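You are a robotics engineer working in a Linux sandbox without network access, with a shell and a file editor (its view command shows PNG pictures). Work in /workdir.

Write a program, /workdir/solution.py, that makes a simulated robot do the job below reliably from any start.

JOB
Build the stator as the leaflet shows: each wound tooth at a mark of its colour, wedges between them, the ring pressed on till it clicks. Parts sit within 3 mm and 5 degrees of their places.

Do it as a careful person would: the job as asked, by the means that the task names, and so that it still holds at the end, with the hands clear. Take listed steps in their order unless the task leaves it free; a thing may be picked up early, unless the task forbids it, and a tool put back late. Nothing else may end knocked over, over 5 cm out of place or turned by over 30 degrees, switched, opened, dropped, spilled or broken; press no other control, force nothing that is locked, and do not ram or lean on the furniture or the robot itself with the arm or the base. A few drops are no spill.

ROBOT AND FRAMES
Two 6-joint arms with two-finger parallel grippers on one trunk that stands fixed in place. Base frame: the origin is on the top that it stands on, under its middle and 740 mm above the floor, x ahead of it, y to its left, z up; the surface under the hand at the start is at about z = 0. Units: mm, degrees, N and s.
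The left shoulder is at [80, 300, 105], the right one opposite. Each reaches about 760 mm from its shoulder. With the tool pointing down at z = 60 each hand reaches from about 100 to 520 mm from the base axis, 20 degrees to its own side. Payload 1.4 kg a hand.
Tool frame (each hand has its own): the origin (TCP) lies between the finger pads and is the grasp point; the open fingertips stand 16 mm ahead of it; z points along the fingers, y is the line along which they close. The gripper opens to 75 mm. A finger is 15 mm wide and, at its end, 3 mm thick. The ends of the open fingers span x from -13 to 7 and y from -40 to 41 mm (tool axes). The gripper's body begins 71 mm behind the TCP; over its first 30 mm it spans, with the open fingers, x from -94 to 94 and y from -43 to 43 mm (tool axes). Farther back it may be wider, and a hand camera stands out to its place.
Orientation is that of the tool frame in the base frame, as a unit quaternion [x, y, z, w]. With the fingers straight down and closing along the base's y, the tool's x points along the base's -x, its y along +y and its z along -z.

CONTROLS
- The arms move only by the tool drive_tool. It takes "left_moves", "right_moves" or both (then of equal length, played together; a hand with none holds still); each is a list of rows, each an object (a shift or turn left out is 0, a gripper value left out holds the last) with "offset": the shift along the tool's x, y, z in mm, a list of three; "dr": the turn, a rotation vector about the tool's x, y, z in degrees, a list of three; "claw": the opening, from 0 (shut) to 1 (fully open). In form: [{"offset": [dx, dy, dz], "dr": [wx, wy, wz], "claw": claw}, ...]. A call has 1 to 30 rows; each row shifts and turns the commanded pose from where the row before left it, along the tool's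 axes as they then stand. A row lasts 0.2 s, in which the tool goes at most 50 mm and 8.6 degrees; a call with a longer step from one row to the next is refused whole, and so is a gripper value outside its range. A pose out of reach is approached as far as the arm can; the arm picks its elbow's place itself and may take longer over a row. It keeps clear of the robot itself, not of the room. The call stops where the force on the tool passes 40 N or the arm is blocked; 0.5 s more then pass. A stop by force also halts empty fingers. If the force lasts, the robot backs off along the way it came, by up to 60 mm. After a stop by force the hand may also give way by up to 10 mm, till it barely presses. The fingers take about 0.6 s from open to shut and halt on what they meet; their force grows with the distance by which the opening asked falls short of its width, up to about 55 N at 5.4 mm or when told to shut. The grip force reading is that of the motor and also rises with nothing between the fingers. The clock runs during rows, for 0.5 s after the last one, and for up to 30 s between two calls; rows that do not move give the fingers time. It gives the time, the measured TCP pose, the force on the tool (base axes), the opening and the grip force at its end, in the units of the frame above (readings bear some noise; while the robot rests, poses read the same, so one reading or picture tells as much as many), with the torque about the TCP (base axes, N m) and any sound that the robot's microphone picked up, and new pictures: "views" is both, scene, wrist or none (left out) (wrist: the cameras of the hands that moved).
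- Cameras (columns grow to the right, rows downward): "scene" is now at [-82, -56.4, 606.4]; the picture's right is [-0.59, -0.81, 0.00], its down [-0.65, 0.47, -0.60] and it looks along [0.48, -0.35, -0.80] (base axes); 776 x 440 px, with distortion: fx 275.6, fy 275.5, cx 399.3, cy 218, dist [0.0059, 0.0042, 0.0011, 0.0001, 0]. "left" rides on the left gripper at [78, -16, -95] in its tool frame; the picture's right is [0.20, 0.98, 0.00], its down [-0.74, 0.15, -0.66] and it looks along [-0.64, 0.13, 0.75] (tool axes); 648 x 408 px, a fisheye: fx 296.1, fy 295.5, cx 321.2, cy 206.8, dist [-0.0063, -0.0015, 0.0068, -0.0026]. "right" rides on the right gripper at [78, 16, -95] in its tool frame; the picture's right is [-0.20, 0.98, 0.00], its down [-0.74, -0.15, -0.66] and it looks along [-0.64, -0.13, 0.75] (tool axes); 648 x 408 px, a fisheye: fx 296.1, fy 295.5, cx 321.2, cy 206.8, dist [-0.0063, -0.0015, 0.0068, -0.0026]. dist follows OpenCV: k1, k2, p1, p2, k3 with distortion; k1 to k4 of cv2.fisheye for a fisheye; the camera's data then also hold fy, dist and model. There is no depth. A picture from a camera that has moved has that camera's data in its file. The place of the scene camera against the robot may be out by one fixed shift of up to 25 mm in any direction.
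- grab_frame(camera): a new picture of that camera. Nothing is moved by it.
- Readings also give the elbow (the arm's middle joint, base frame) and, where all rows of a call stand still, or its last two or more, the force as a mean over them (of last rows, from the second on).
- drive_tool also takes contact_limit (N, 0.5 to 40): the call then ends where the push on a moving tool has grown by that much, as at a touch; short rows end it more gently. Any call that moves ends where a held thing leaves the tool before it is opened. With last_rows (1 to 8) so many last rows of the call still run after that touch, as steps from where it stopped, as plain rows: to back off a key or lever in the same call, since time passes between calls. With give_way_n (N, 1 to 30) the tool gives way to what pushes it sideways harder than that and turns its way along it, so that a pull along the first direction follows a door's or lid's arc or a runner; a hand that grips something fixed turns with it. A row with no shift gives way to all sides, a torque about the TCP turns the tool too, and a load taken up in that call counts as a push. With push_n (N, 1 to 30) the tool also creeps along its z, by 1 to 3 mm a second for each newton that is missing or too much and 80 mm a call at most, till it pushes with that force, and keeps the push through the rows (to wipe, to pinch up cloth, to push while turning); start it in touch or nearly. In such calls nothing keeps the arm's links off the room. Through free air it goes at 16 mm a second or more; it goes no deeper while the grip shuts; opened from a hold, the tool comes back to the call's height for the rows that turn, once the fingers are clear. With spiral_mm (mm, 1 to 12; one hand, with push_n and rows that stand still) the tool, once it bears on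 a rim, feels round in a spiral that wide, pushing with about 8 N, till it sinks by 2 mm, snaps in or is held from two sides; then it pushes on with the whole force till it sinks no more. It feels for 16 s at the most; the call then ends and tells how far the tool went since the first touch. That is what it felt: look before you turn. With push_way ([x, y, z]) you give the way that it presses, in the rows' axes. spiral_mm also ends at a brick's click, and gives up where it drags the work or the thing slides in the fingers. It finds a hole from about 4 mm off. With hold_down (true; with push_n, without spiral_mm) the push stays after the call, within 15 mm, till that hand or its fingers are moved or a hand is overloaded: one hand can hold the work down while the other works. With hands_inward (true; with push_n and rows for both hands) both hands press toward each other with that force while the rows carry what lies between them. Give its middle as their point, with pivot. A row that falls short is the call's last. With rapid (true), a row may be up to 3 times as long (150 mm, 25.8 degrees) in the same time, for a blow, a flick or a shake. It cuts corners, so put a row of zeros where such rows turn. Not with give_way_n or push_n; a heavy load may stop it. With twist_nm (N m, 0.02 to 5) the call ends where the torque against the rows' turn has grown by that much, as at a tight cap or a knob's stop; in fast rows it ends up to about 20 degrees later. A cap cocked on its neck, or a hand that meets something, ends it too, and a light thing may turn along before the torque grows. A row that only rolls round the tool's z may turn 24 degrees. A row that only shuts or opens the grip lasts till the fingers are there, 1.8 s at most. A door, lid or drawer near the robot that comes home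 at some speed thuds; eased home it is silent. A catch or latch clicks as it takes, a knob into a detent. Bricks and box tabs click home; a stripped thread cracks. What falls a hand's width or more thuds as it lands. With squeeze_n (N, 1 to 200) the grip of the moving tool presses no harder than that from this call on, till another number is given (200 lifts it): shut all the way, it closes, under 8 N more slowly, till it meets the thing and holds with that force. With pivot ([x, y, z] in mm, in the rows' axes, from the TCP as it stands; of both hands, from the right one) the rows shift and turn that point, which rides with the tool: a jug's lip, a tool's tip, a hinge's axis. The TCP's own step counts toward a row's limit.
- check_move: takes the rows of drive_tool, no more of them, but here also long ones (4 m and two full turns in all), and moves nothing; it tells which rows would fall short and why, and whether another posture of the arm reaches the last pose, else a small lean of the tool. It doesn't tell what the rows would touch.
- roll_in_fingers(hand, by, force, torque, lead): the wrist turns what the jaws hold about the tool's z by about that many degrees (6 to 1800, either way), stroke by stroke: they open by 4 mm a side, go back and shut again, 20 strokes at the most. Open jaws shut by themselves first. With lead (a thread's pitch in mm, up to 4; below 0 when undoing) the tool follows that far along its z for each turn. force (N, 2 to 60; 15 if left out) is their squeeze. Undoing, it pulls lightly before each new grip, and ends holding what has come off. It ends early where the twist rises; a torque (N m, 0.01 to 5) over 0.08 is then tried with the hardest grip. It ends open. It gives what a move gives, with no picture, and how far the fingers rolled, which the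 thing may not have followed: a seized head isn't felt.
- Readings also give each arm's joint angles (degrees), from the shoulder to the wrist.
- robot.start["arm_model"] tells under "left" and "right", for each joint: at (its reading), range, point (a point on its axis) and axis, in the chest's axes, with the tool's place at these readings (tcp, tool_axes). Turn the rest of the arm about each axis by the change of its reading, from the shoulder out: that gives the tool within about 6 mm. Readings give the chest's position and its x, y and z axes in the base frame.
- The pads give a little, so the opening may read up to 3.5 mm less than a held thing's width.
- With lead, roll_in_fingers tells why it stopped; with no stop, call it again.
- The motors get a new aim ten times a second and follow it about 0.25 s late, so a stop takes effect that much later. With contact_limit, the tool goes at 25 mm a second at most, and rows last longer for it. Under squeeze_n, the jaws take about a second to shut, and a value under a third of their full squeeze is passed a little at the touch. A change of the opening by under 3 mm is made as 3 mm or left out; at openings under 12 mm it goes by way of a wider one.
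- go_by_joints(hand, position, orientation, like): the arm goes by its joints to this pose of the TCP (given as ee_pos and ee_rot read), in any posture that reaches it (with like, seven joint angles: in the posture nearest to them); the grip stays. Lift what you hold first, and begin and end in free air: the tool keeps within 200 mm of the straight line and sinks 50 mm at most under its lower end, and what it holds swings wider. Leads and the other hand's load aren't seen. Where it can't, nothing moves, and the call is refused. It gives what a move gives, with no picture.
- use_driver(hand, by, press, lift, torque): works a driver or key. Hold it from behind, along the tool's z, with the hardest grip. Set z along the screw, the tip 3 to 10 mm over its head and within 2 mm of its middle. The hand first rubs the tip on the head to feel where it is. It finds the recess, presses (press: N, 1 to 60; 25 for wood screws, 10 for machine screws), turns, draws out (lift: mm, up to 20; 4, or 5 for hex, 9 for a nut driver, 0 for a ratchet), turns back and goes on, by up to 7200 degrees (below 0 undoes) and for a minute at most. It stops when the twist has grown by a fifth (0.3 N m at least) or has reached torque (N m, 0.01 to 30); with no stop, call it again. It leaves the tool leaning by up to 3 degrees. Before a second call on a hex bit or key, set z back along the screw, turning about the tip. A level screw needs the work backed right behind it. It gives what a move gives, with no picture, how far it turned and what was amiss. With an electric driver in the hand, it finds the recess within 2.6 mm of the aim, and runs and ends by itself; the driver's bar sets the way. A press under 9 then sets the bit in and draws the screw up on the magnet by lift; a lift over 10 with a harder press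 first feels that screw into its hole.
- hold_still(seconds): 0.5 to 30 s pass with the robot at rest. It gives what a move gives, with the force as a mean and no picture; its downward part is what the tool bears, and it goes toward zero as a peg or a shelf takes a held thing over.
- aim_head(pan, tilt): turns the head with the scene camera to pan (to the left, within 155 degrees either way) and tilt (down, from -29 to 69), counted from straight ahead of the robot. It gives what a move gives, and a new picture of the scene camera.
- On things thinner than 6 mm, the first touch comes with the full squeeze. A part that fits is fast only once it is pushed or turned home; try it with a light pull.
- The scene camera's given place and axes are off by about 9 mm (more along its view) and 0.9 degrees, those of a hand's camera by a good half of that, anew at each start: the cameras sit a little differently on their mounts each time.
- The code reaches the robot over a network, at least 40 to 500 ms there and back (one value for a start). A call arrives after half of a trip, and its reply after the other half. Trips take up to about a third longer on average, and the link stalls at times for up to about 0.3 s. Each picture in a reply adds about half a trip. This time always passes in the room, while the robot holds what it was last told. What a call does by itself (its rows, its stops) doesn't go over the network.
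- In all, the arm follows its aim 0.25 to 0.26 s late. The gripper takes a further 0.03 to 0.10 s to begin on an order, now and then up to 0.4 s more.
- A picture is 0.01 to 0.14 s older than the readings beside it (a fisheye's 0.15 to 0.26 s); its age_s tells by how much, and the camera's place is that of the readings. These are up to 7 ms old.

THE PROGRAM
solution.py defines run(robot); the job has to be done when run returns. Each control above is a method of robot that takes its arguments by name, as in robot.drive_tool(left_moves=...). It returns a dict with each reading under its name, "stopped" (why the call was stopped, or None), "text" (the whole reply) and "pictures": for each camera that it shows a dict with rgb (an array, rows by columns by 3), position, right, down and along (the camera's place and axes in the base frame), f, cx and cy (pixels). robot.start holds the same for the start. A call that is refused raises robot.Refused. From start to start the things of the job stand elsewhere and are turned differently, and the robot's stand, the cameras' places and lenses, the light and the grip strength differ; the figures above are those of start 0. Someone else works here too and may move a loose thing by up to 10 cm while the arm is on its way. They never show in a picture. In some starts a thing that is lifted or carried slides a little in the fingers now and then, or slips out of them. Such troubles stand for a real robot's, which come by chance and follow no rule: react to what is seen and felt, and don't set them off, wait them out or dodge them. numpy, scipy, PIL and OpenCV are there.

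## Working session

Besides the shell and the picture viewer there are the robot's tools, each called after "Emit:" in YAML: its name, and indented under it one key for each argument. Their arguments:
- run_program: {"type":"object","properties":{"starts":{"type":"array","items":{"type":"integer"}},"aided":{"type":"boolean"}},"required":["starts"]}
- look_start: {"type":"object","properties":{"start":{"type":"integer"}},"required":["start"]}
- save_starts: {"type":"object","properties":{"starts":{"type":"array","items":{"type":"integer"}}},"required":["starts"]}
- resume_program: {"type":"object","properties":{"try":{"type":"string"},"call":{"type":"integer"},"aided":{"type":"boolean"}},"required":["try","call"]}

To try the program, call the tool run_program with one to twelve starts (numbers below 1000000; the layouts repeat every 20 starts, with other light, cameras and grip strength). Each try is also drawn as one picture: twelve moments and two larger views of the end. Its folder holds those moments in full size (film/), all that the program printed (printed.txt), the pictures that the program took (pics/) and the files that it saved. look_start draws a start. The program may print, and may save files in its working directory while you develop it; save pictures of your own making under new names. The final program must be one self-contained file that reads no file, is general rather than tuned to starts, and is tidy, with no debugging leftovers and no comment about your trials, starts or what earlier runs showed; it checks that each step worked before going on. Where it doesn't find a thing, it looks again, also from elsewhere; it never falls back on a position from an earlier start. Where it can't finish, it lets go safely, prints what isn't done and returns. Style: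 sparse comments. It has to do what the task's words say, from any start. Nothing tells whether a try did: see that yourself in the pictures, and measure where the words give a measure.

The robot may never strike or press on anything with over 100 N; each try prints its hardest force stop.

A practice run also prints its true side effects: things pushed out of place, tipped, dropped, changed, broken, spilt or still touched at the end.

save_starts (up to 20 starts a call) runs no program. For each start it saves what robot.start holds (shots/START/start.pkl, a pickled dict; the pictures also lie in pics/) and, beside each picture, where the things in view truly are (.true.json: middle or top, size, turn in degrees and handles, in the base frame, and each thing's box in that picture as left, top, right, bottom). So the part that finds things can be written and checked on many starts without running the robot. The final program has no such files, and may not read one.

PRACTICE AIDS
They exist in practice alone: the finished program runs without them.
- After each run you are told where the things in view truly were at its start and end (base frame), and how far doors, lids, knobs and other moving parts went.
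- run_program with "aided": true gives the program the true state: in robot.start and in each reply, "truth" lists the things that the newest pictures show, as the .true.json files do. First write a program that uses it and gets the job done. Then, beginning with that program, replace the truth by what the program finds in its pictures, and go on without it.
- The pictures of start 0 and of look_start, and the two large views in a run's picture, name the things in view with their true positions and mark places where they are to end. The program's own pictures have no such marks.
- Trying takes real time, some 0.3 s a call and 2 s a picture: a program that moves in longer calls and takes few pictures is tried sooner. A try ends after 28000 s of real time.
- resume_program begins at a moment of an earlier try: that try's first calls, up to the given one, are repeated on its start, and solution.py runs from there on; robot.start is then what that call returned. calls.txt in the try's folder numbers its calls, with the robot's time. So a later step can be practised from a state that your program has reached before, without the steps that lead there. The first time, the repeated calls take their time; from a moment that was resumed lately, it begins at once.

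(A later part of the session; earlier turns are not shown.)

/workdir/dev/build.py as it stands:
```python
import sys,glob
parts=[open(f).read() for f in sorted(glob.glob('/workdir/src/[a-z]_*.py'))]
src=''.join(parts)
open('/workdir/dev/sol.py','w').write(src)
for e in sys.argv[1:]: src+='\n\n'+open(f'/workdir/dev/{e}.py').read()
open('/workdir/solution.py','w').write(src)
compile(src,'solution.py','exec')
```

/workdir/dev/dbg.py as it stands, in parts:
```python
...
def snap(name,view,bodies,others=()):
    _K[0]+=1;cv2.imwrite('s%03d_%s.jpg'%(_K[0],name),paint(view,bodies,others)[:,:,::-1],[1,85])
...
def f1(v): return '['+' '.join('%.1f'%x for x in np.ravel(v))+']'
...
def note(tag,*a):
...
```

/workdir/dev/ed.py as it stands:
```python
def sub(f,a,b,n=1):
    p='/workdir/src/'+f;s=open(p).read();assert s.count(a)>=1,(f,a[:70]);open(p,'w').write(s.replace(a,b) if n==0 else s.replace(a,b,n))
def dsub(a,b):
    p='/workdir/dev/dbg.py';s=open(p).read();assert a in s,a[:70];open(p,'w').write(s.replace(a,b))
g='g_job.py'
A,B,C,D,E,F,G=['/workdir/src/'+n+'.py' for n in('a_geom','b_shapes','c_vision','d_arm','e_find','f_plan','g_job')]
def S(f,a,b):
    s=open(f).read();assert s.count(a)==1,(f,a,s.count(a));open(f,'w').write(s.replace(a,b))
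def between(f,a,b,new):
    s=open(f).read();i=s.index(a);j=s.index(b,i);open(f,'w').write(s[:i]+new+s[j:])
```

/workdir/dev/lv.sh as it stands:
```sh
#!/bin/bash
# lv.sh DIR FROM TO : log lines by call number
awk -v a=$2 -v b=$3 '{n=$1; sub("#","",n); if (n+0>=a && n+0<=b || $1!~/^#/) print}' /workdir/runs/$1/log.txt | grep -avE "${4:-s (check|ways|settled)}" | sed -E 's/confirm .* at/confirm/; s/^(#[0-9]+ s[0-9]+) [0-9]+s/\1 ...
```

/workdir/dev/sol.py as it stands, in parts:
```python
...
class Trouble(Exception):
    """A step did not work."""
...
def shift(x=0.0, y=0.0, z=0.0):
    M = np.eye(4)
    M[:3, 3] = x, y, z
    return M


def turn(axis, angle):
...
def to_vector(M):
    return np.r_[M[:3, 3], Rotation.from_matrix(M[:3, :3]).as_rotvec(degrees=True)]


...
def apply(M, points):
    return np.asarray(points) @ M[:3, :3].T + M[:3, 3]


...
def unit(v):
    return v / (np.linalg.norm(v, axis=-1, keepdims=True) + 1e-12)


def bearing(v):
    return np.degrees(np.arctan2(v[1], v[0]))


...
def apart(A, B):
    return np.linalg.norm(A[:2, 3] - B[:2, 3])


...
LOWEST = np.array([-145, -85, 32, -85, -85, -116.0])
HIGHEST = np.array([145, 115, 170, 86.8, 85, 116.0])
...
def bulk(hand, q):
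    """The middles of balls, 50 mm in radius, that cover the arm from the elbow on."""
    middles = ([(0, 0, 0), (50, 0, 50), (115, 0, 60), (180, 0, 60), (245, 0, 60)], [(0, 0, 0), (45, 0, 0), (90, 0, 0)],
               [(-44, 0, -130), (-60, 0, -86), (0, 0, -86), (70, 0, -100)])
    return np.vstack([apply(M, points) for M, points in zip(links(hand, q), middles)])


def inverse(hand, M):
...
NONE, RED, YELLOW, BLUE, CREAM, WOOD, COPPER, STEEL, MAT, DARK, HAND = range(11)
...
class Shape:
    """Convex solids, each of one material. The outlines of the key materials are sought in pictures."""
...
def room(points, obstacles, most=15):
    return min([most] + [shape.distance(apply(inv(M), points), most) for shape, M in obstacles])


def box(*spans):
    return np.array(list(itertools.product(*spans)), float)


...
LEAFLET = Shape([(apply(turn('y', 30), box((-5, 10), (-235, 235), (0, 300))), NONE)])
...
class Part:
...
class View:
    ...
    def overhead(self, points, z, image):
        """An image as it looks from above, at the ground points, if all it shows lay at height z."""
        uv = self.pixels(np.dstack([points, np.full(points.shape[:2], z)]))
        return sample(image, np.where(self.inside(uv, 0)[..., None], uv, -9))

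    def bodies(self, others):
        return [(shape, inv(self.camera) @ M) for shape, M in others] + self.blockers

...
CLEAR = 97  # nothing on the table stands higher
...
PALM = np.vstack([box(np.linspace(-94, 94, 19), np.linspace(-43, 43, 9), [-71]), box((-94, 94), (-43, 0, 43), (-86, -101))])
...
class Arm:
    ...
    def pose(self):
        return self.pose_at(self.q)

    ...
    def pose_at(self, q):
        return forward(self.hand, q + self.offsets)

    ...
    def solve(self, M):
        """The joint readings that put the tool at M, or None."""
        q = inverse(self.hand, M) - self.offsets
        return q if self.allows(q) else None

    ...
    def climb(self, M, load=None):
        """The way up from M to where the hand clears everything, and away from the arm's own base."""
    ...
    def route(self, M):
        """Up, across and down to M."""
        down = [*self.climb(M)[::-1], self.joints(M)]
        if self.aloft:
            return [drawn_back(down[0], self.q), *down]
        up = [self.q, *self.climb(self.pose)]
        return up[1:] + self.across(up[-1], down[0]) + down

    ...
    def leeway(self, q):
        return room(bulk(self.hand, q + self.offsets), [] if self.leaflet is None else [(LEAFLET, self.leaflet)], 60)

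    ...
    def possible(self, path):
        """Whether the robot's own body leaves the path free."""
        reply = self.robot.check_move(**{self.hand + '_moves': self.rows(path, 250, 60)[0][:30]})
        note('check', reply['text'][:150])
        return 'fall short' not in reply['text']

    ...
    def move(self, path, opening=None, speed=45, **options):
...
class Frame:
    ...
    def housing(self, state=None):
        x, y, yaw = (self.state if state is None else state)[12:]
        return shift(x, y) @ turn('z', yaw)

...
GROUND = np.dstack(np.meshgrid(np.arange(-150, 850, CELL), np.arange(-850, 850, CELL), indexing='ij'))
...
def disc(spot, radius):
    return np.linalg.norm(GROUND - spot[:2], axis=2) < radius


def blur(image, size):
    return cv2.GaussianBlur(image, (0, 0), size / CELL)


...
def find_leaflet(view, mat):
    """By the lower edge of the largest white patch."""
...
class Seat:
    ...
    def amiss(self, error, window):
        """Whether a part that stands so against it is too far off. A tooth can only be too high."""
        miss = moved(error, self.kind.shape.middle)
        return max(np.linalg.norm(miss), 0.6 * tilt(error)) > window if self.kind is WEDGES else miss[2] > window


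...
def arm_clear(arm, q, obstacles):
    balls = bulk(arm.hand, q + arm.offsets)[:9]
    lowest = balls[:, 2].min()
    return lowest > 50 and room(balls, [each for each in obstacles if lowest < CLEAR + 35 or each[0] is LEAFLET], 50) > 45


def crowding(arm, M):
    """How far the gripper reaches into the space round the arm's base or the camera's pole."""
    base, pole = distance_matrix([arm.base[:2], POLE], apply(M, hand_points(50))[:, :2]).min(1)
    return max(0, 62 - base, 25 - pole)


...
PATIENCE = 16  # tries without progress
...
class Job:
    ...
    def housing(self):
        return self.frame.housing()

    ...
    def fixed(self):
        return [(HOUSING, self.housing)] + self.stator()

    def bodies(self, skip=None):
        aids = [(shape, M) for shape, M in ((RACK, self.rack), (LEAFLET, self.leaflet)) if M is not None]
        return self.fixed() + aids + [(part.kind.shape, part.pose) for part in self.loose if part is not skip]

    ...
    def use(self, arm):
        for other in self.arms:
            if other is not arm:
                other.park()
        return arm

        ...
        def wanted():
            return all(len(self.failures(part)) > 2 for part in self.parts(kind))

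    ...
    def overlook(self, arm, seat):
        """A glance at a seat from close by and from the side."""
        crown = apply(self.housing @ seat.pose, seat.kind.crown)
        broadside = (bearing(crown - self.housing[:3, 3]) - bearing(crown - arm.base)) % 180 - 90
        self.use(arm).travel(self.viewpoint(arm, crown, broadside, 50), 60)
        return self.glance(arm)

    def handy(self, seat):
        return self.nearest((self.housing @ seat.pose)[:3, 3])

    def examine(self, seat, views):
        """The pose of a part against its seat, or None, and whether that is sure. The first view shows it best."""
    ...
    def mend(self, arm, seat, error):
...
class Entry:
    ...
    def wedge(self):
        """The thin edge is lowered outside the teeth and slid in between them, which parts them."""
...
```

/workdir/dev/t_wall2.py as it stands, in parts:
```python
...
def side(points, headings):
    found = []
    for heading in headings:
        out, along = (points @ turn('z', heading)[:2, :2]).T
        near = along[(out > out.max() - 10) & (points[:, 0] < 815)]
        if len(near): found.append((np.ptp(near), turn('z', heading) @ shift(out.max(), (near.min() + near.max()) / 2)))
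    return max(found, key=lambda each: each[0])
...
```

```bash
cd /workdir/runs; grep -B3 -A2 "passed its limit" 05[2-9]_start*/log.txt 062_start3[0-46-9]*/log.txt 062_start35[0-7]/log.txt | grep -v "_start358" | cut -c1-200 | head -70
```

```text
053_start204/log.txt-#478 s71 732s settled 0 [-0.8 0.4 -0.1] [-5.7 -3.2 -3.7]
053_start204/log.txt-#479 s72 734s sight 0.92 dhold [-0.0 -0.0 0.2 1.2 -0.3 0.5] H 0.73 dH [1.5 1.2 -0.5]
053_start204/log.txt-#480 s72 735s settled 1 [1.2 -0.2 0.1] [-3.8 -2.3 -1.3]
053_start204/log.txt:   #481 stopped in row 2 (right hand): the force on the tool passed its limit at 40 N (the readings are from after the stop); the commanded pose is now the measured one
053_start204/log.txt-#486 s72 741s settled 5 [0.6 0.0 0.8] [-1.3 -1.7 -1.2]
053_start204/log.txt-#487 s72 742s down depth 12.5 of 47.5 nose [1.5 1.5] rot [-0.0 -0.1 0.1] F [4.1 1.9 1.3]
--
057_start281/log.txt-#626 s93 784s confirm 0.86 77 77 at [-2.7 -0.5 -0.0 0.0 -0.0 -0.9]
057_start281/log.txt-#632 s93 789s settled 5 [-0.6 0.5 1.4] [-6.1 -7.0 -4.9]
057_start281/log.txt-#639 s93 793s settled 5 [-2.1 -2.4 -4.6] [3.2 3.3 3.1]
057_start281/log.txt:   #640 stopped in row 1 (right hand): the force on the tool passed its limit at 62 N (the readings are from after the stop); the commanded pose is now the measured one
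057_start281/log.txt-#640 s93 794s down depth 48.6 of 52.0 nose [0.5 2.4] rot [-3.1 -6.4 0.6] F [3.2 3.8 2.9]
057_start281/log.txt-#640 s93 794s regrip 0.00 48.57
--
057_start281/log.txt-#691 s96 829s settled 5 [-1.6 -1.5 -12.0] [-0.8 -1.0 -0.1]
057_start281/log.txt-#692 s96 830s down depth 64.2 of 52.0 nose [4.7 0.8] rot [-3.6 -6.2 -0.0] F [-3.3 -2.7 -0.4]
057_start281/log.txt-#692 s96 830s regrip 25.90 64.19
057_start281/log.txt:   #693 stopped in row 2 (right hand): the force on the tool passed its limit at 46 N (the readings are from after the stop); the commanded pose is now the measured one
057_start281/log.txt-#694 s96 832s settled 1 [1.9 2.4 -2.0] [-8.9 -9.0 -0.3]
057_start281/log.txt-#694 s96 832s down depth 64.2 of 52.0 nose [5.2 -1.3] rot [-3.8 -6.4 0.5] F [-8.9 -9.0 -0.3]
--
057_start281/log.txt-   #741 right hand out of reach, approached as far as the arm can: row 1 (row 1: joint 4 at its end (1 is at the shoulder); short by 9.0 mm and 0.0 degrees)
057_start281/log.txt-#742 s99 863s jump [49.2 52.3 34.6 80.7 1.9 -61.5] [0.0 -0.3 0.7 0.5 0.1 -0.0]
057_start281/log.txt-#744 s99 865s settled 5 [8.3 5.0 0.2] [-4.8 -5.2 -3.6]
057_start281/log.txt:   #745 stopped in row 1 (right hand): the force on the tool passed its limit at 160 N (the readings are from after the stop); the commanded pose is now the measured one
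057_start281/log.txt-#745 s99 867s down depth 51.1 of 52.0 nose [4.5 -9.8] rot [-5.2 -9.9 16.3] F [-7.6 -8.9 2.1]
057_start281/log.txt-#745 s99 867s regrip 15.30 51.07
--
057_start292/log.txt-#629 s103 831s inspect 0.68 [153.9 -124.5 -3.6] yaw 137 tilt 92 up [0.1 -1.0] moved 8 TRUE [147.0 -121.0 4.0] 90
057_start292/log.txt-#630 s103 834s check every row is in reach
057_start292/log.txt-#632 s103 835s settled 0 [0.6 -1.5 -1.1] [-0.4 0.0 1.5]
057_start292/log.txt:   #633 stopped in row 4 (right hand): the force on the tool passed its limit at 40 N (the readings are from after the stop); the commanded pose is now the measured one
057_start292/log.txt-#633 s103 836s shove [122.8 -109.5 12.4] [183.4 -144.5 12.4] [-0.2 0.3 4.4] [0.6 -0.7 -0.7]
057_start292/log.txt-#634 s103 838s shove [-16.5 13.8 3.8] [-6.0 3.2 5.5]
--
057_start297/log.txt-#769 s125 938s inspect 0.68 [137.6 13.1 0.0] yaw 135 tilt 90 up [0.1 -1.0] moved 4 TRUE [145.0 10.0 4.0] 90
057_start297/log.txt-#770 s125 940s check every row is in reach
057_start297/log.txt-#770 s125 940s plan wedge [137.6 13.1] left w25 cost 10.6 roll 95 tilt 28 -> table
057_start297/log.txt:   #771 stopped in row 5 (left hand): the force on the tool passed its limit at 40 N (the readings are from after the stop); the commanded pose is now the measured one
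057_start297/log.txt-#772 s126 942s closer 0.80 1.00 [-2.2 -0.2 1.2 0.6]
057_start297/log.txt-#773 s126 943s settled 1 [14.4 5.4 18.3] [-2.0 10.2 23.0]
057_start297/log.txt:   #775 stopped in row 5 (left hand): the force on the tool passed its limit at 41 N (the readings are from after the stop); the commanded pose is now the measured one
057_start297/log.txt-#775 s126 945s table 26.28 [-0.3 0.0 3.9]
057_start297/log.txt-#776 s127 945s trouble a finger has landed on something @[171.1 37.8 45.1]
--
059_start326/log.txt-#145 s22 278s sight 0.77 dhold [-0.0 0.1 0.1 0.1 -0.1 0.2] H 0.86 dH [0.2 -0.5 2.6]
059_start326/log.txt-#151 s22 283s settled 5 [0.2 -0.1 -3.5] [2.3 -2.6 -1.0]
059_start326/log.txt-#152 s22 284s down depth 5.9 of 16.4 nose [0.4 -3.8] rot [-0.7 -1.0 -0.5] F [-9.8 7.8 -1.1]
059_start326/log.txt:   #153 the left tool went since the first touch: [0.0, -1.1, 0.5] | stopped in row 3 (left hand): the force on the tool passed its limit at 47 N (the readings are from after the 
059_start326/log.txt-#153 s22 291s down depth 5.2 of 16.4 nose [1.1 -6.9] rot [-2.7 -1.2 -2.3] F [4.2 -3.4 4.8]
059_start326/log.txt-#155 s23 295s sight 0.87 dhold [-0.4 0.5 -0.4 0.4 0.8 0.2] H 0.86 dH [0.4 -0.6 1.9]
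--
059_start332/log.txt-#547 s87 801s closer 0.69 0.85 [0.1 -0.6 0.4 0.3]
059_start332/log.txt-#549 s87 802s settled 2 [-0.6 0.4 -0.9] [0.3 -0.1 0.1]
059_start332/log.txt-#551 s87 804s table 2.72 [-0.4 -2.5 11.7]
059_start332/log.txt:   #552 stopped in row 1 (right hand): the force on the tool passed its limit at 40 N (the readings are from after the stop); the commanded pose is now the measured one
059_start332/log.txt-#552 s87 805s grip w 0.0 off [-9.3 -6.6 -4.9]
059_start332/log.txt-#554 s88 806s trouble the wedge was not gripped @[256.4 53.4 26.2]
--
059_start335/log.txt-#528 s93 711s closer 0.79 0.94 [0.6 0.4 2.3 0.7]
059_start335/log.txt-#528 s93 711s settled 0 [-0.6 -0.6 0.8] [-0.1 -0.6 -0.1]
059_start335/log.txt-#530 s93 712s table 1.39 [0.0 -1.3 13.2]
059_start335/log.txt:   #531 stopped in row 1 (right hand): the force on the tool passed its limit at 40 N (the readings are from after the stop); the commanded pose is now the measured one
059_start335/log.txt-#531 s93 713s grip w 0.0 off [3.2 4.3 -5.9]
059_start335/log.txt-#533 s94 715s trouble the wedge was not gripped @[273.6 16.7 24.9]
```

```bash
cd /workdir/dev; export OMP_NUM_THREADS=1; cp -r ../src /tmp/src_062; python - <<'E'
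from ed import *
S(B,'''RACK = Shape(''','''WALL = Shape([(box((25, 500), (-1200, 1200), (0, 800)), NONE)])  # origin just inside the mat's back edge
RACK = Shape(''')
between(E,'def find_leaflet','def resting','''def longest_side(points, headings):
    """The length of a patch's longest straight side, and a frame in the middle of it whose x points out."""
    sides, bounded = [], points[:, 0] < GROUND[..., 0].max() - 35  # the end of the grid is no side
    for heading in headings:
        out, along = (points @ turn('z', heading)[:2, :2]).T
        near = along[(out > out.max() - 10) & bounded]
        if len(near):
            sides.append((np.ptp(near), turn('z', heading) @ shift(out.max(), (near.min() + near.max()) / 2)))
    return max(sides, key=lambda side: side[0], default=(0, None))


def find_screens(view, mat):
    """What stands tall: the wall behind the mat, and the leaflet by the lower edge of the largest white patch."""
    _, wall = longest_side(GROUND[mat], range(-70, 71))
    value = view.rgb.max(2)
    paper = view.maps[STEEL] * (value > 1.25 * np.median(value[view.maps[MAT] > 0.5]))
    seen = np.uint8(blur(view.overhead(GROUND, 0, paper), 6) * mat * (GROUND[..., 0] > 150) > 0.5)
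    if not seen.any():
        return [(WALL, wall)]
    _, labels, sizes, _ = cv2.connectedComponentsWithStats(seen)
    patch = GROUND[labels == 1 + sizes[1:, cv2.CC_STAT_AREA].argmax()]
    length, edge = longest_side(patch, bearing(wall[:, 0]) + np.arange(155, 206))
    return [(WALL, wall)] + ([(LEAFLET, edge @ turn('z', 180))] if length > 200 else [])


''')
S(D,"self.span, self.steepest, self.leaflet = 0, 87.4, None","self.span, self.steepest, self.screens, self.knocks = 0, 87.4, [], 0")
S(D,"keep the arm off the leaflet and its load from dipping","keep the arm off the screens and its load from dipping")
S(D,"        return room(bulk(self.hand, q + self.offsets), [] if self.leaflet is None else [(LEAFLET, self.leaflet)], 60)","        return room(bulk(self.hand, q + self.offsets), self.screens, 60)")
S(D,'''            if self.move(self.route(M), opening):
                return
''','''            if self.move(self.route(M), opening):
                return
            if self.reply['stopped']:
                self.knocks += 1
                break
''')
S(F,'''    lowest = balls[:, 2].min()
    return lowest > 50 and room(balls, [each for each in obstacles if lowest < CLEAR + 35 or each[0] is LEAFLET], 50) > 45
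''','''    lowest = balls[:, 2].min()
    return lowest > 50 and room(balls, obstacles if lowest < CLEAR + 35 else arm.screens, 50) > 45
''')
S(G,"        self.rack = self.heading = self.leaflet = None\n","        self.rack, self.heading, self.screens = None, None, []\n")
S(G,'''        aids = [(shape, M) for shape, M in ((RACK, self.rack), (LEAFLET, self.leaflet)) if M is not None]
        return self.fixed() + aids + [(part.kind.shape, part.pose) for part in self.loose if part is not skip]
''','''        loose = [(part.kind.shape, part.pose) for part in self.loose if part is not skip]
        return self.fixed() + self.screens + [(RACK, self.rack)] * (self.rack is not None) + loose
''')
S(G,"if M is not None and M[2, 3] > CLEAR + 35 and not crowding(arm, M):","if M is not None and M[2, 3] > CLEAR + 35 and not crowding(arm, M) and arm.leeway(arm.solve(M)) > 50:")
S(G,"self.leaflet = self.arms[0].leaflet = self.arms[1].leaflet = find_leaflet(view, self.mat)","self.screens = self.arms[0].screens = self.arms[1].screens = find_screens(view, self.mat)")
S(G,"if wanted() and self.mat[disc(spot, 120)].any():","if wanted() and self.mat[disc(spot, 120)].any() and arm.leeway(q) > 50:")
S(G,'''            circles += ([(apply(M, (40, y, 0)), 130) for y in range(-200, 201, 100)] if shape is LEAFLET
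                        else [(apply(M, shape.middle), 0.8 * shape.radius)])
''','''            if shape is LEAFLET:
                circles += [(apply(M, (40, y, 0)), 130) for y in range(-200, 201, 100)]
            elif shape is not WALL:
                circles.append((apply(M, shape.middle), 0.8 * shape.radius))
''')
between(G,"    def review(self):","    def mend(",'''    def errors(self):
        """Each part's pose against its seat, as seen from all sides."""
        wedges = sorted(self.steps[3], key=lambda seat: self.handy(seat).parked)
        views, errors = {seat: self.overlook(self.handy(seat), seat)[0] for seat in wedges}, {}
        for seat in itertools.chain(*self.steps[:4]):
            wedges.sort(key=lambda wedge: apart(wedge.pose, seat.pose))
            errors[seat], _ = self.examine(seat, [views[wedge] for wedge in wedges])
        return errors

    def review(self):
        """Goes over the whole stator, since a wedge that moves shifts the teeth that hold its neighbours."""
        for rounds_left, window in zip(range(6, -1, -1), np.linspace(1.9, 2.7, 7)):
            if self.reviewed:
                return
            errors = self.errors()
            self.faults = [seat for seat, error in errors.items() if error is None or seat.amiss(error, window)]
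            note('review', [(bearing(seat.pose[:, 0]), errors[seat]) for seat in self.faults], self)
            self.reviewed = not (self.faults and rounds_left)
            for seat in [] if self.reviewed else self.faults:
                self.mend(self.handy(seat), seat, errors[seat])

''')
S(G,'''            if idle == PATIENCE:
                raise Trouble(reason)
''','''            if sum(arm.knocks for arm in self.arms) > KNOCKS:
                raise Trouble('the arms keep meeting something')
            if idle == PATIENCE:
                raise Trouble(reason)
''')
S(G,"PATIENCE = 16  # tries without progress\n","PATIENCE = 16  # tries without progress\nKNOCKS = 3  # blocked journeys\n")
dsub("leaflet=job.leaflet,","screens=[M for _,M in job.screens],")
dsub("job.leaflet=job.arms[0].leaflet=job.arms[1].leaflet=d.get('leaflet')","pass")
dsub("    job.loose=[Part(K[k],M,p) for k,M,p in d['loose']]","    job.screens=job.arms[0].screens=job.arms[1].screens=list(zip((WALL,LEAFLET),d.get('screens') or [longest_side(GROUND[job.mat],range(-70,71))[1],d['leaflet']]))\n    job.loose=[Part(K[k],M,p) for k,M,p in d['loose']]")
dsub("snap(tag,view,job.bodies());keep","snap(tag,view,[b for b in job.bodies() if b[0] is not WALL]);keep")
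dsub("(' state '+f1(job.frame.state) if tag=='survey' else '')","(' screens '+' '.join(f1(to_vector(M)[[0,1,5]]) for _,M in job.screens) if tag=='survey' else '')")
dsub("job.housing[:2,3])<80]","job.housing[:2,3])<92]")
E
grep -n "leaflet\|LEAFLET" ../src/*; python build.py dbg; cat final.py; ls ../runs/062_start358/state_*; bash lv.sh 062_start358 74 165 'settled|check' 220 | head -70
```

```text
../src/b_shapes.py:122:LEAFLET = Shape([(apply(turn('y', 30), box((-5, 10), (-235, 235), (0, 300))), NONE)])
../src/e_find.py:122:    """What stands tall: the wall behind the mat, and the leaflet by the lower edge of the largest white patch."""
../src/e_find.py:132:    return [(WALL, wall)] + ([(LEAFLET, edge @ turn('z', 180))] if length > 200 else [])
../src/e_find.py:183:            seen = seen * (sizes[labels, cv2.CC_STAT_AREA] < 1000)  # the leaflet and the arms are pale too, but larger
../src/g_job.py:272:            if shape is LEAFLET:
import glob,ast,re,builtins,sys
src=''.join(open(f).read() for f in sorted(glob.glob('/workdir/src/[a-z]_*.py')))
src=''.join(l for l in src.splitlines(True) if not l.lstrip().startswith('note('))
assert 'note(' not in src
tree=ast.parse(src)
loads={n.id for n in ast.walk(tree) if isinstance(n,ast.Name) and isinstance(n.ctx,ast.Load)}
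attrs={n.attr for n in ast.walk(tree) if isinstance(n,ast.Attribute) and isinstance(n.ctx,ast.Load)}
stores={n.id for n in ast.walk(tree) if isinstance(n,ast.Name) and isinstance(n.ctx,ast.Store)}
defs={n.name for n in ast.walk(tree) if isinstance(n,(ast.FunctionDef,ast.ClassDef))}
args={n.arg for n in ast.walk(tree) if isinstance(n,ast.arg)}|{n.name for n in ast.walk(tree) if isinstance(n,ast.ExceptHandler)}
imps={(a.asname or a.name) for n in ast.walk(tree) if isinstance(n,(ast.Import,ast.ImportFrom)) for a in n.names}
print('undefined',loads-stores-defs-args-imps-set(dir(builtins)))
print('unused defs',defs-loads-attrs-{'run','__init__'},'imports',imps-loads,'names',stores-loads-{'_'})
print('unused attrs',{n.attr for n in ast.walk(tree) if isinstance(n,ast.Attribute) and isinstance(n.ctx,ast.Store)}-attrs)
for f in ast.walk(tree):
    if isinstance(f,ast.FunctionDef):
        L={n.id for n in ast.walk(f) if isinstance(n,ast.Name) and isinstance(n.ctx,ast.Load)}
        St={n.id for n in ast.walk(f) if isinstance(n,ast.Name) and isinstance(n.ctx,ast.Store)}|{a.arg for a in f.args.args}|{n.name for n in ast.walk(f) if isinstance(n,ast.ExceptHandler) and n.name}
        if St-L-{'_','self'}: print('unused in',f.name,St-L-{'_','self'})
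print('long',[(k+1,len(l)) for k,l in enumerate(src.splitlines()) if len(l)>int(sys.argv[1] if len(sys.argv)>1 else 130)],'lines',src.count('\n'))
open('/workdir/solution.py','w').write(src)
../runs/062_start358/state_100.pkl
../runs/062_start358/state_158.pkl
../runs/062_start358/state_164.pkl
../runs/062_start358/state_170.pkl
../runs/062_start358/state_184.pkl
../runs/062_start358/state_186.pkl
../runs/062_start358/state_188.pkl
../runs/062_start358/state_191.pkl
../runs/062_start358/state_193.pkl
../runs/062_start358/state_195.pkl
../runs/062_start358/state_198.pkl
../runs/062_start358/state_200.pkl
../runs/062_start358/state_203.pkl
../runs/062_start358/state_205.pkl
../runs/062_start358/state_208.pkl
../runs/062_start358/state_210.pkl
../runs/062_start358/state_213.pkl
../runs/062_start358/state_216.pkl
../runs/062_start358/state_219.pkl
../runs/062_start358/state_221.pkl
../runs/062_start358/state_227.pkl
../runs/062_start358/state_230.pkl
../runs/062_start358/state_242.pkl
../runs/062_start358/state_244.pkl
../runs/062_start358/state_246.pkl
../runs/062_start358/state_249.pkl
../runs/062_start358/state_251.pkl
../runs/062_start358/state_253.pkl
../runs/062_start358/state_256.pkl
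../runs/062_start358/state_258.pkl
../runs/062_start358/state_261.pkl
../runs/062_start358/state_263.pkl
../runs/062_start358/state_266.pkl
../runs/062_start358/state_268.pkl
../runs/062_start358/state_271.pkl
../runs/062_start358/state_274.pkl
../runs/062_start358/state_277.pkl
../runs/062_start358/state_279.pkl
../runs/062_start358/state_285.pkl
../runs/062_start358/state_287.pkl
../runs/062_start358/state_299.pkl
../runs/062_start358/state_30.pkl
../runs/062_start358/state_301.pkl
../runs/062_start358/state_303.pkl
../runs/062_start358/state_306.pkl
../runs/062_start358/state_308.pkl
../runs/062_start358/state_310.pkl
../runs/062_start358/state_313.pkl
../runs/062_start358/state_315.pkl
../runs/062_start358/state_318.pkl
../runs/062_start358/state_320.pkl
../runs/062_start358/state_323.pkl
../runs/062_start358/state_325.pkl
../runs/062_start358/state_328.pkl
../runs/062_start358/state_331.pkl
../runs/062_start358/state_334.pkl
../runs/062_start358/state_336.pkl
../runs/062_start358/state_343.pkl
../runs/062_start358/state_357.pkl
../runs/062_start358/state_359.pkl
../runs/062_start358/state_361.pkl
../runs/062_start358/state_364.pkl
../runs/062_start358/state_366.pkl
../runs/062_start358/state_368.pkl
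../runs/062_start358/state_371.pkl
../runs/062_start358/state_373.pkl
../runs/062_start358/state_376.pkl
../runs/062_start358/state_378.pkl
../runs/062_start358/state_381.pkl
../runs/062_start358/state_383.pkl
../runs/062_start358/state_386.pkl
../runs/062_start358/state_389.pkl
../runs/062_start358/state_392.pkl
../runs/062_start358/state_394.pkl
../runs/062_start358/state_40.pkl
../runs/062_start358/state_400.pkl
../runs/062_start358/state_402.pkl
../runs/062_start358/state_414.pkl
../runs/062_start358/state_416.pkl
../runs/062_start358/state_418.pkl
../runs/062_start358/state_421.pkl
../runs/062_start358/state_423.pkl
../runs/062_start358/state_425.pkl
../runs/062_start358/state_428.pkl
../runs/062_start358/state_430.pkl
../runs/062_start358/state_433.pkl
../runs/062_start358/state_435.pkl
../runs/062_start358/state_438.pkl
../runs/062_start358/state_440.pkl
../runs/062_start358/state_443.pkl
../runs/062_start358/state_446.pkl
../runs/062_start358/state_449.pkl
../runs/062_start358/state_451.pkl
../runs/062_start358/state_457.pkl
../runs/062_start358/state_459.pkl
../runs/062_start358/state_471.pkl
../runs/062_start358/state_473.pkl
../runs/062_start358/state_475.pkl
../runs/062_start358/state_478.pkl
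../runs/062_start358/state_480.pkl
../runs/062_start358/state_482.pkl
../runs/062_start358/state_485.pkl
../runs/062_start358/state_487.pkl
../runs/062_start358/state_490.pkl
../runs/062_start358/state_492.pkl
../runs/062_start358/state_495.pkl
../runs/062_start358/state_497.pkl
../runs/062_start358/state_500.pkl
../runs/062_start358/state_503.pkl
../runs/062_start358/state_506.pkl
../runs/062_start358/state_508.pkl
../runs/062_start358/state_515.pkl
../runs/062_start358/state_529.pkl
../runs/062_start358/state_531.pkl
../runs/062_start358/state_533.pkl
../runs/062_start358/state_536.pkl
../runs/062_start358/state_538.pkl
../runs/062_start358/state_540.pkl
../runs/062_start358/state_543.pkl
../runs/062_start358/state_545.pkl
../runs/062_start358/state_548.pkl
../runs/062_start358/state_550.pkl
../runs/062_start358/state_553.pkl
../runs/062_start358/state_555.pkl
../runs/062_start358/state_558.pkl
../runs/062_start358/state_561.pkl
../runs/062_start358/state_564.pkl
../runs/062_start358/state_566.pkl
../runs/062_start358/state_572.pkl
../runs/062_start358/state_575.pkl
../runs/062_start358/state_580.pkl
../runs/062_start358/state_588.pkl
../runs/062_start358/state_590.pkl
../runs/062_start358/state_592.pkl
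../runs/062_start358/state_595.pkl
../runs/062_start358/state_597.pkl
../runs/062_start358/state_599.pkl
../runs/062_start358/state_602.pkl
../runs/062_start358/state_604.pkl
../runs/062_start358/state_607.pkl
../runs/062_start358/state_609.pkl
../runs/062_start358/state_612.pkl
../runs/062_start358/state_614.pkl
../runs/062_start358/state_617.pkl
../runs/062_start358/state_620.pkl
../runs/062_start358/state_623.pkl
../runs/062_start358/state_625.pkl
../runs/062_start358/state_631.pkl
../runs/062_start358/state_633.pkl
../runs/062_start358/state_645.pkl
../runs/062_start358/state_647.pkl
../runs/062_start358/state_649.pkl
../runs/062_start358/state_652.pkl
../runs/062_start358/state_654.pkl
../runs/062_start358/state_656.pkl
../runs/062_start358/state_659.pkl
../runs/062_start358/state_66.pkl
../runs/062_start358/state_661.pkl
../runs/062_start358/state_664.pkl
../runs/062_start358/state_666.pkl
../runs/062_start358/state_669.pkl
../runs/062_start358/state_671.pkl
../runs/062_start358/state_674.pkl
../runs/062_start358/state_677.pkl
../runs/062_start358/state_680.pkl
../runs/062_start358/state_682.pkl
../runs/062_start358/state_689.pkl
../runs/062_start358/state_703.pkl
../runs/062_start358/state_705.pkl
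../runs/062_start358/state_707.pkl
../runs/062_start358/state_710.pkl
../runs/062_start358/state_712.pkl
../runs/062_start358/state_714.pkl
../runs/062_start358/state_717.pkl
../runs/062_start358/state_719.pkl
../runs/062_start358/state_722.pkl
../runs/062_start358/state_724.pkl
../runs/062_start358/state_727.pkl
../runs/062_start358/state_729.pkl
../runs/062_start358/state_732.pkl
../runs/062_start358/state_735.pkl
../runs/062_start358/state_738.pkl
../runs/062_start358/state_740.pkl
../runs/062_start358/state_746.pkl
../runs/062_start358/state_752.pkl
../runs/062_start358/state_76.pkl
../runs/062_start358/state_760.pkl
../runs/062_start358/state_762.pkl
../runs/062_start358/state_764.pkl
../runs/062_start358/state_767.pkl
../runs/062_start358/state_769.pkl
../runs/062_start358/state_771.pkl
../runs/062_start358/state_774.pkl
../runs/062_start358/state_776.pkl
../runs/062_start358/state_779.pkl
../runs/062_start358/state_781.pkl
../runs/062_start358/state_784.pkl
../runs/062_start358/state_786.pkl
../runs/062_start358/state_789.pkl
../runs/062_start358/state_792.pkl
../runs/062_start358/state_795.pkl
../runs/062_start358/state_797.pkl
../runs/062_start358/state_803.pkl
../runs/062_start358/state_817.pkl
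../runs/062_start358/state_819.pkl
../runs/062_start358/state_821.pkl
../runs/062_start358/state_824.pkl
../runs/062_start358/state_826.pkl
../runs/062_start358/state_828.pkl
../runs/062_start358/state_831.pkl
../runs/062_start358/state_833.pkl
../runs/062_start358/state_836.pkl
../runs/062_start358/state_838.pkl
../runs/062_start358/state_841.pkl
../runs/062_start358/state_843.pkl
../runs/062_start358/state_846.pkl
../runs/062_start358/state_849.pkl
../runs/062_start358/state_852.pkl
../runs/062_start358/state_854.pkl
../runs/062_start358/state_861.pkl
../runs/062_start358/state_875.pkl
../runs/062_start358/state_877.pkl
../runs/062_start358/state_879.pkl
../runs/062_start358/state_882.pkl
../runs/062_start358/state_884.pkl
../runs/062_start358/state_886.pkl
../runs/062_start358/state_889.pkl
../runs/062_start358/state_891.pkl
../runs/062_start358/state_894.pkl
../runs/062_start358/state_896.pkl
../runs/062_start358/state_899.pkl
../runs/062_start358/state_901.pkl
../runs/062_start358/state_904.pkl
../runs/062_start358/state_907.pkl
../runs/062_start358/state_910.pkl
../runs/062_start358/state_912.pkl
../runs/062_start358/state_918.pkl
../runs/062_start358/state_932.pkl
../runs/062_start358/state_934.pkl
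../runs/062_start358/state_936.pkl
../runs/062_start358/state_939.pkl
../runs/062_start358/state_941.pkl
../runs/062_start358/state_943.pkl
../runs/062_start358/state_946.pkl
../runs/062_start358/state_948.pkl
../runs/062_start358/state_95.pkl
../runs/062_start358/state_951.pkl
../runs/062_start358/state_953.pkl
../runs/062_start358/state_956.pkl
../runs/062_start358/state_958.pkl
../runs/062_start358/state_961.pkl
../runs/062_start358/state_964.pkl
../runs/062_start358/state_967.pkl
../runs/062_start358/state_969.pkl
#74 s11 trouble the red tooth has slipped out @[381.6 95.7 151.6]
#76 s12 survey yel[206.4 12.8] rin[686.1 -136.0] yel[128.3 23.2] red[368.3 137.9]L red[289.4 -119.0]L yel[127.5 -103.4] blu[145.5 104.6] blu[278.0 -12.2] blu[339.6 15.0] rack [410.0 -386.1]
#76 s12 plan red tooth [368.3 137.9] left w35 cost 6.0 roll 81 tilt 42 -> table
#78 s13 inspect 0.43 [364.4 148.6 14.7] yaw -25 tilt 91 up [-0.8 -0.7] moved 13 TRUE [376.0 136.0 19.0] 90
#78 s14 cap 55 trust 0 facing -0.40 tilt 91 -> 91 TRUE 90
#80 s15 cap 228 trust 55 facing -0.63 tilt 91 -> 91 TRUE 90
#80 s15 plan red tooth [366.9 147.0] left w35 cost 6.0 roll 86 tilt 41 -> table
#82 s16 inspect 0.43 [365.0 150.2 15.0] yaw -25 tilt 91 up [-0.8 -0.7] moved 4 TRUE [376.0 136.0 19.0] 90
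#82 s17 cap 152 trust 100 facing -0.39 tilt 91 -> 91 TRUE 90
#82 s17 plan red tooth [365.0 150.2] left w35 cost 6.0 roll 86 tilt 41 -> table
#84 s18 closer 0.44 0.87 [-2.4 -0.2 0.5 1.4]
#88 s18 grip w 32.4 off [2.2 3.1 0.2]
#90 s18 detour 
#91 s18 stand [221.0 482.0] 90.00 0.00
#91 s18 detour 
   #92 heard: thud | stopped in row 22 (left hand): the held thing left the tool; the commanded pose is now the measured one
#93 s19 trouble the red tooth has slipped out @[252.9 461.1 292.5]
#95 s20 survey red[267.2 581.3]L yel[206.5 12.7] yel[128.5 23.1] rin[686.0 -136.0] red[289.3 -119.0]L yel[127.6 -103.6] blu[145.9 104.0] blu[278.1 -12.3] blu[340.2 15.2] rack [410.0 -386.1]
#95 s20 plan red tooth [267.2 581.3] left w38 cost 0.0 roll -53 tilt 40 -> table
   #96 stopped in row 12 (left hand): the force on the tool passed its limit at 52 N (the readings are from after the stop); the commanded pose is now the measured one
   #97 stopped in row 4 (left hand): the force on the tool passed its limit at 48 N (the readings are from after the stop); the commanded pose is now the measured one
#98 s21 trouble the way is blocked @[312.4 508.7 275.2]
#100 s22 survey red[266.6 581.5]L yel[206.2 12.9] rin[686.0 -135.9] yel[128.2 23.3] yel[127.3 -103.5] red[289.4 -119.0]L blu[145.4 104.5] blu[277.9 -12.1] blu[339.7 15.2] rack [410.0 -386.1]
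#103 s22 plan red tooth [289.4 -119.0] right w38 cost 0.0 roll -40 tilt 9 -> table
#105 s23 inspect 0.54 [292.3 -120.3 15.1] yaw 79 tilt 91 up [0.2 1.0] moved 4 TRUE [292.0 -125.0 17.0] 90
#105 s24 cap 78 trust 0 facing -0.47 tilt 91 -> 91 TRUE 90
#105 s24 plan red tooth [292.3 -120.3] right w38 cost 0.0 roll -39 tilt 10 -> table
#107 s25 closer 0.55 0.82 [-0.3 0.1 0.7 1.5]
#109 s25 grip w 38.1 off [-0.0 -1.1 -0.6]
#112 s25 stand [262.5 -394.3] 90.00 9.00
#119 s25 plan red tooth [246.0 -424.0] right w38 cost 0.0 roll -40 tilt 41 -> table
#121 s26 inspect 0.55 [246.3 -417.6 15.0] yaw -28 tilt 88 up [0.2 1.0] moved 7 TRUE [248.0 -422.0 17.0] 90
#121 s27 cap 160 trust 78 facing 0.39 tilt 88 -> 88 TRUE 90
#122 s27 plan red tooth [246.3 -417.6] right w38 cost 0.0 roll -41 tilt 39 -> table
#124 s28 closer 0.54 0.82 [1.0 -0.1 -1.6 0.7]
#126 s28 grip w 38.3 off [-0.8 0.2 0.4]
#130 s28 stand [273.0 -241.0] 0.00 50.00
#137 s28 plan red tooth [273.3 -240.5] right w38 cost 0.0 roll -38 tilt 0 -> seat 120
#139 s29 inspect 0.50 [279.9 -240.9 31.3] yaw 60 tilt 1 up [-0.0 0.0] moved 7
#139 s29 cap 407 trust 100 facing 0.89 tilt 1 -> 1 TRUE 0
#140 s29 plan red tooth [279.9 -240.9] right w38 cost 0.0 roll -38 tilt 1 -> seat 120
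#143 s29 grip w 38.1 off [-0.3 0.2 0.7]
#146 s30 sight 0.83 dhold [0.8 1.0 0.5 -0.4 -0.7 -0.4] H 0.95 dH [-0.5 2.9 -0.5]
#151 s31 sight 0.75 dhold [-0.2 -0.7 0.1 -0.3 0.0 -0.3] H 0.94 dH [-0.3 2.3 -0.5]
#155 s31 down depth 20.1 of 18.6 nose [0.5 -0.4] rot [-0.1 -0.1 -0.0] F [0.7 0.4 -1.2]
#158 s32 confirm [-0.6 -0.0 -0.9 -0.5 0.2 -3.0] TRUE r nan z 42.0 dyaw -4 tilt 0
#158 s32 plan red tooth [266.6 581.5] left w38 cost 0.0 roll -53 tilt 39 -> table
   #160 stopped in row 12 (left hand): the force on the tool passed its limit at 95 N (the readings are from after the stop); the commanded pose is now the measured one
   #161 stopped in row 4 (left hand): the force on the tool passed its limit at 52 N (the readings are from after the stop); the commanded pose is now the measured one
#162 s33 trouble the way is blocked @[306.2 513.7 276.0]
#164 s34 survey red[267.6 582.4]L yel[206.4 12.8] rin[686.0 -136.0] yel[128.4 23.3] yel[127.5 -103.5] blu[145.4 104.5] blu[278.0 -12.1] blu[339.9 15.2] rack [410.0 -386.1]
```

```bash
cd /workdir/dev; export OMP_NUM_THREADS=1; python - <<'E'
from ed import *
S(F,'''    balls = bulk(arm.hand, q + arm.offsets)[:9]
    lowest = balls[:, 2].min()
    return lowest > 50 and room(balls, obstacles if lowest < CLEAR + 35 else arm.screens, 50) > 45
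''','''    balls = bulk(arm.hand, q + arm.offsets)[:9]
    lowest = balls[:, 2].min()
    return (lowest > 50 and room(balls, obstacles if lowest < CLEAR + 35 else arm.screens, 50) > 45
            and room(apply(arm.pose_at(q), PALM), arm.screens) > 0)
''')
S(G,'''            arm.route(ready)
        except Trouble:
            return False
        if not all(arm_clear(arm, q, self.bodies(part)) for q in path):
''','''            route = arm.route(ready)
        except Trouble:
            return False
        if not all(arm_clear(arm, q, self.bodies(part)) for q in arm.climb(ready) + path):
''')
S(G,'''        self.use(arm)
        nearer = [inverse(arm.hand, shift(*-unit(away) * margin) @ arm.pose_at(q)) for q in path]
        return arm.possible(arm.route(ready) + path + list(np.clip(nearer, LOWEST, HIGHEST - 2)))
''','''        nearer = [inverse(arm.hand, shift(*-unit(away) * margin) @ arm.pose_at(q)) for q in path]
        return self.use(arm).possible(route + path + list(np.clip(nearer, LOWEST, HIGHEST - 2)))
''')
E
python build.py dbg res; echo /workdir/runs/062_start358/state_95.pkl > RES; sed -n 93,97p ../runs/062_start358/calls.txt | cut -c1-150
```

```text
93 207.3 s grab_frame
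94 210.0 s drive_tool
95 210.2 s grab_frame
96 222.2 s drive_tool
97 223.5 s drive_tool
```

Emit:
resume_program:
  try: "062_start358"
  call: 95
  aided: true

```text
start 358: the program ran to its end; ended at 2266 s after 932 calls; force stops 0; side effects: none; picture: runs/063_start358/film.png
truly, at the start (base frame, mm): red wound tooth middle [391.0, 89.0, 34.0], turned 73.0 degrees; yellow wound tooth middle [126.0, -103.0, 34.0], turned 73.0 degrees; blue wound tooth middle [344.0, 11.0, 34.0], turned 33.0 degrees; red wound tooth middle [162.0, -42.0, 34.0], turned 72.0 degrees; yellow wound tooth middle [130.0, 24.0, 34.0], turned 35.0 degrees; blue wound tooth middle [151.0, 105.0, 34.0], turned 141.0 degrees; red wound tooth middle [235.0, -123.0, 34.0], turned 42.0 degrees; yellow wound tooth middle [209.0, 12.0, 34.0], turned 65.0 degrees; blue wound tooth middle [280.0, -16.0, 34.0], turned 49.0 degrees; cream spacer wedge middle [347.0, -355.0, 45.0], turned -73.0 degrees; cream spacer wedge middle [363.0, -404.0, 45.0], turned -73.0 degrees; cream spacer wedge middle [378.0, -454.0, 45.0], turned -73.0 degrees; cream spacer wedge middle [386.0, -343.0, 45.0], turned -73.0 degrees; cream spacer wedge middle [401.0, -392.0, 45.0], turned -73.0 degrees; cream spacer wedge middle [417.0, -442.0, 45.0], turned -73.0 degrees; cream spacer wedge middle [424.0, -331.0, 45.0], turned -73.0 degrees
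truly, at the end (base frame, mm): red wound tooth middle [289.0, 586.0, 17.0], turned -112.0 degrees; yellow wound tooth middle [126.0, -103.0, 34.0], turned 73.0 degrees; blue wound tooth middle [344.0, 11.0, 34.0], turned 33.0 degrees; red wound tooth middle [419.0, -88.0, 42.0], turned 104.0 degrees; yellow wound tooth middle [130.0, 24.0, 34.0], turned 35.0 degrees; blue wound tooth middle [151.0, 105.0, 34.0], turned 141.0 degrees; red wound tooth middle [394.0, -187.0, 42.0], turned -138.0 degrees; yellow wound tooth middle [209.0, 12.0, 34.0], turned 65.0 degrees; blue wound tooth middle [280.0, -16.0, 34.0], turned 49.0 degrees; cream spacer wedge middle [347.0, -355.0, 45.0], turned -73.0 degrees; cream spacer wedge middle [363.0, -404.0, 45.0], turned -73.0 degrees; cream spacer wedge middle [378.0, -454.0, 45.0], turned -73.0 degrees; cream spacer wedge middle [386.0, -343.0, 45.0], turned -73.0 degrees; cream spacer wedge middle [401.0, -392.0, 45.0], turned -73.0 degrees; cream spacer wedge middle [417.0, -442.0, 45.0], turned -73.0 degrees; cream spacer wedge middle [424.0, -331.0, 45.0], turned -73.0 degrees
Not done: 1 x red tooth to set, 3 x yellow tooth to set, 3 x blue tooth to set, 9 x wedge to set, 1 x ring to set, the ring to press home; no way to bring a red tooth to its place.
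```

```bash
cd /workdir; bash dev/lv.sh 063_start358 0 200 'settled|check|search|down|sight' 200 | head -60
```

```text
#2 s0 trouble no way to bring a red tooth to its place @
#3 s1 survey red[267.1 581.7]L yel[206.5 12.8] rin[686.1 -136.0] yel[128.3 23.2] red[289.1 -119.0]L yel[127.5 -103.7] blu[145.4 104.4] blu[278.0 -12.2] blu[339.8 15.0] rack [410.0 -386.1] screens [465
#4 s1 plan red tooth [289.1 -119.0] right w38 cost 0.0 roll -40 tilt 9 -> table
#6 s2 inspect 0.52 [291.9 -120.6 15.9] yaw 79 tilt 91 up [0.2 1.0] moved 3 TRUE [292.0 -125.0 17.0] 90
#6 s3 cap 68 trust 0 facing -0.46 tilt 91 -> 91 TRUE 90
#6 s3 plan red tooth [291.9 -120.6] right w38 cost 0.0 roll -39 tilt 11 -> table
#8 s4 closer 0.55 0.85 [0.2 0.2 -0.6 0.4]
#11 s4 grip w 38.1 off [-0.8 -0.5 1.0]
#13 s4 stand [269.4 -201.0] 90.00 9.00
#20 s4 plan red tooth [270.0 -235.0] right w38 cost 0.0 roll -58 tilt 41 -> table
#22 s5 inspect 0.55 [267.3 -228.9 13.8] yaw 1 tilt 89 up [0.2 1.0] moved 7 TRUE [272.0 -233.0 17.0] 90
#22 s6 cap 138 trust 68 facing 0.38 tilt 89 -> 89 TRUE 90
#23 s6 plan red tooth [267.3 -228.9] right w38 cost 0.0 roll -59 tilt 40 -> table
#25 s7 closer 0.56 0.86 [1.3 -0.2 -2.0 0.5]
#27 s7 grip w 38.1 off [0.8 1.9 1.0]
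   #28 heard: thud
#29 s8 trouble the red tooth has turned in the fingers @[262.0 -241.7 120.3]
   #30 stopped in row 1 (right hand): the held thing left the tool; the commanded pose is now the measured one
#33 s10 survey red[267.2 581.8]L yel[206.4 12.8] rin[686.1 -136.0] yel[128.3 23.2] yel[127.4 -103.7] red[237.2 -227.4]L blu[145.3 104.5] blu[278.0 -12.2] blu[339.9 15.0] rack [410.0 -386.1] screens [4
#34 s10 plan red tooth [237.2 -227.4] right w38 cost 0.0 roll -13 tilt 9 -> table
#36 s11 inspect 0.60 [238.6 -226.6 16.5] yaw -75 tilt 89 up [0.2 1.0] moved 2 TRUE [237.0 -230.0 17.0] 90
#36 s12 cap 84 trust 0 facing 0.40 tilt 89 -> 89 TRUE 90
#37 s12 plan red tooth [238.6 -226.6] right w38 cost 0.0 roll -13 tilt 10 -> table
#39 s13 closer 0.55 0.81 [-0.2 0.2 -1.6 0.7]
#41 s13 grip w 38.3 off [0.5 0.4 2.0]
#44 s13 stand [251.4 -90.0] 90.00 9.00
   #47 stopped in row 8 (right hand): the held thing left the tool; the commanded pose is now the measured one
#48 s14 trouble the red tooth has slipped out @[250.1 -134.7 44.7]
#51 s15 survey red[267.1 581.6]L yel[206.4 12.8] rin[686.1 -136.1] yel[128.3 23.1] yel[127.4 -103.7] blu[145.1 104.7] blu[278.0 -12.3] blu[339.6 14.8] rack [410.0 -386.1] screens [465.1 374.4 46.0] [4
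#51 s15 trouble no way to bring a red tooth to its place @
#52 s16 survey red[267.1 581.7]L yel[206.4 12.8] rin[686.1 -136.0] yel[128.3 23.2] yel[127.5 -103.7] blu[145.2 104.6] blu[278.1 -12.2] blu[339.7 15.0] rack [410.0 -386.1] screens [463.6 375.8 46.0] [4
#52 s16 trouble the red tooth is out of reach @
#53 s17 survey red[267.8 582.4]L yel[206.5 12.7] rin[686.1 -136.1] yel[128.4 23.1] yel[127.5 -103.6] blu[145.3 104.5] blu[278.1 -12.3] blu[340.0 15.0] rack [410.0 -386.1] screens [466.6 372.8 46.0] [4
   #54 heard: thud
#55 s18 plan red tooth [260.5 -473.8] right w38 cost 2.7 roll -42 tilt 42 -> table
#57 s19 inspect 0.53 [255.0 -473.4 10.5] yaw 158 tilt 92 up [0.2 -1.0] moved 6 TRUE [255.0 -477.0 17.0] 90
#57 s20 cap 28 trust 0 facing 0.20 tilt 92 -> 92 TRUE 90
#59 s21 cap 230 trust 28 facing -0.68 tilt 92 -> 92 TRUE 90
#59 s21 plan red tooth [255.7 -482.4] right w38 cost 2.7 roll -42 tilt 42 -> table
#61 s22 inspect 0.56 [254.7 -472.9 10.4] yaw 158 tilt 93 up [0.2 -1.0] moved 10 TRUE [255.0 -477.0 17.0] 90
#61 s23 cap 125 trust 100 facing 0.22 tilt 93 -> 93 TRUE 90
#61 s23 plan red tooth [254.7 -472.9] right w38 cost 2.7 roll -42 tilt 42 -> table
#63 s24 closer 0.56 0.93 [0.7 0.9 1.5 1.9]
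#69 s24 grip w 38.1 off [2.0 -2.3 0.6]
   #71 right hand out of reach, approached as far as the arm can: row 1 (row 1: joint 4 at its end (1 is at the shoulder); short by 7.0 mm and 0.0 degrees)
#72 s24 jump [-67.1 16.8 97.7 85.7 26.1 -42.4] [-0.0 -0.1 -0.0 1.0 1.2 0.1]
#74 s24 stand [246.0 -166.0] 0.00 50.00
#81 s24 plan red tooth [246.6 -166.0] right w38 cost 0.0 roll 48 tilt 0 -> seat 120
#83 s25 inspect 0.61 [251.2 -164.0 33.3] yaw -2 tilt 0 up [0.0 0.0] moved 5
#83 s25 cap 405 trust 100 facing 0.89 tilt 0 -> 0 TRUE 0
#84 s25 plan red tooth [251.2 -164.0] right w38 cost 0.0 roll 46 tilt 0 -> seat 120
#87 s25 grip w 38.1 off [0.2 -1.1 -0.5]
#104 s28 confirm [-0.4 1.0 -0.1 0.1 0.3 -2.7] TRUE r nan z 42.0 dyaw -4 tilt 0
#105 s29 trouble no way to bring a red tooth to its place @[388.4 -178.1 109.7]
#107 s30 survey red[267.3 581.0]L yel[206.7 12.7] rin[686.1 -136.0] yel[128.7 23.1] yel[127.7 -103.8] blu[146.2 104.1] blu[278.2 -12.3] blu[340.1 15.1] rack [410.0 -386.1] screens [465.1 374.3 46.0] [
#160 s53 trouble no way to bring a red tooth to its place @[260.3 -500.7 305.5]
#162 s54 survey red[268.0 581.8]L yel[206.7 12.5] rin[686.1 -136.1] yel[128.7 22.9] yel[127.8 -103.3] blu[146.4 103.8] blu[278.2 -12.5] blu[340.1 15.0] rack [410.0 -386.1] screens [466.5 372.7 46.0] [
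```

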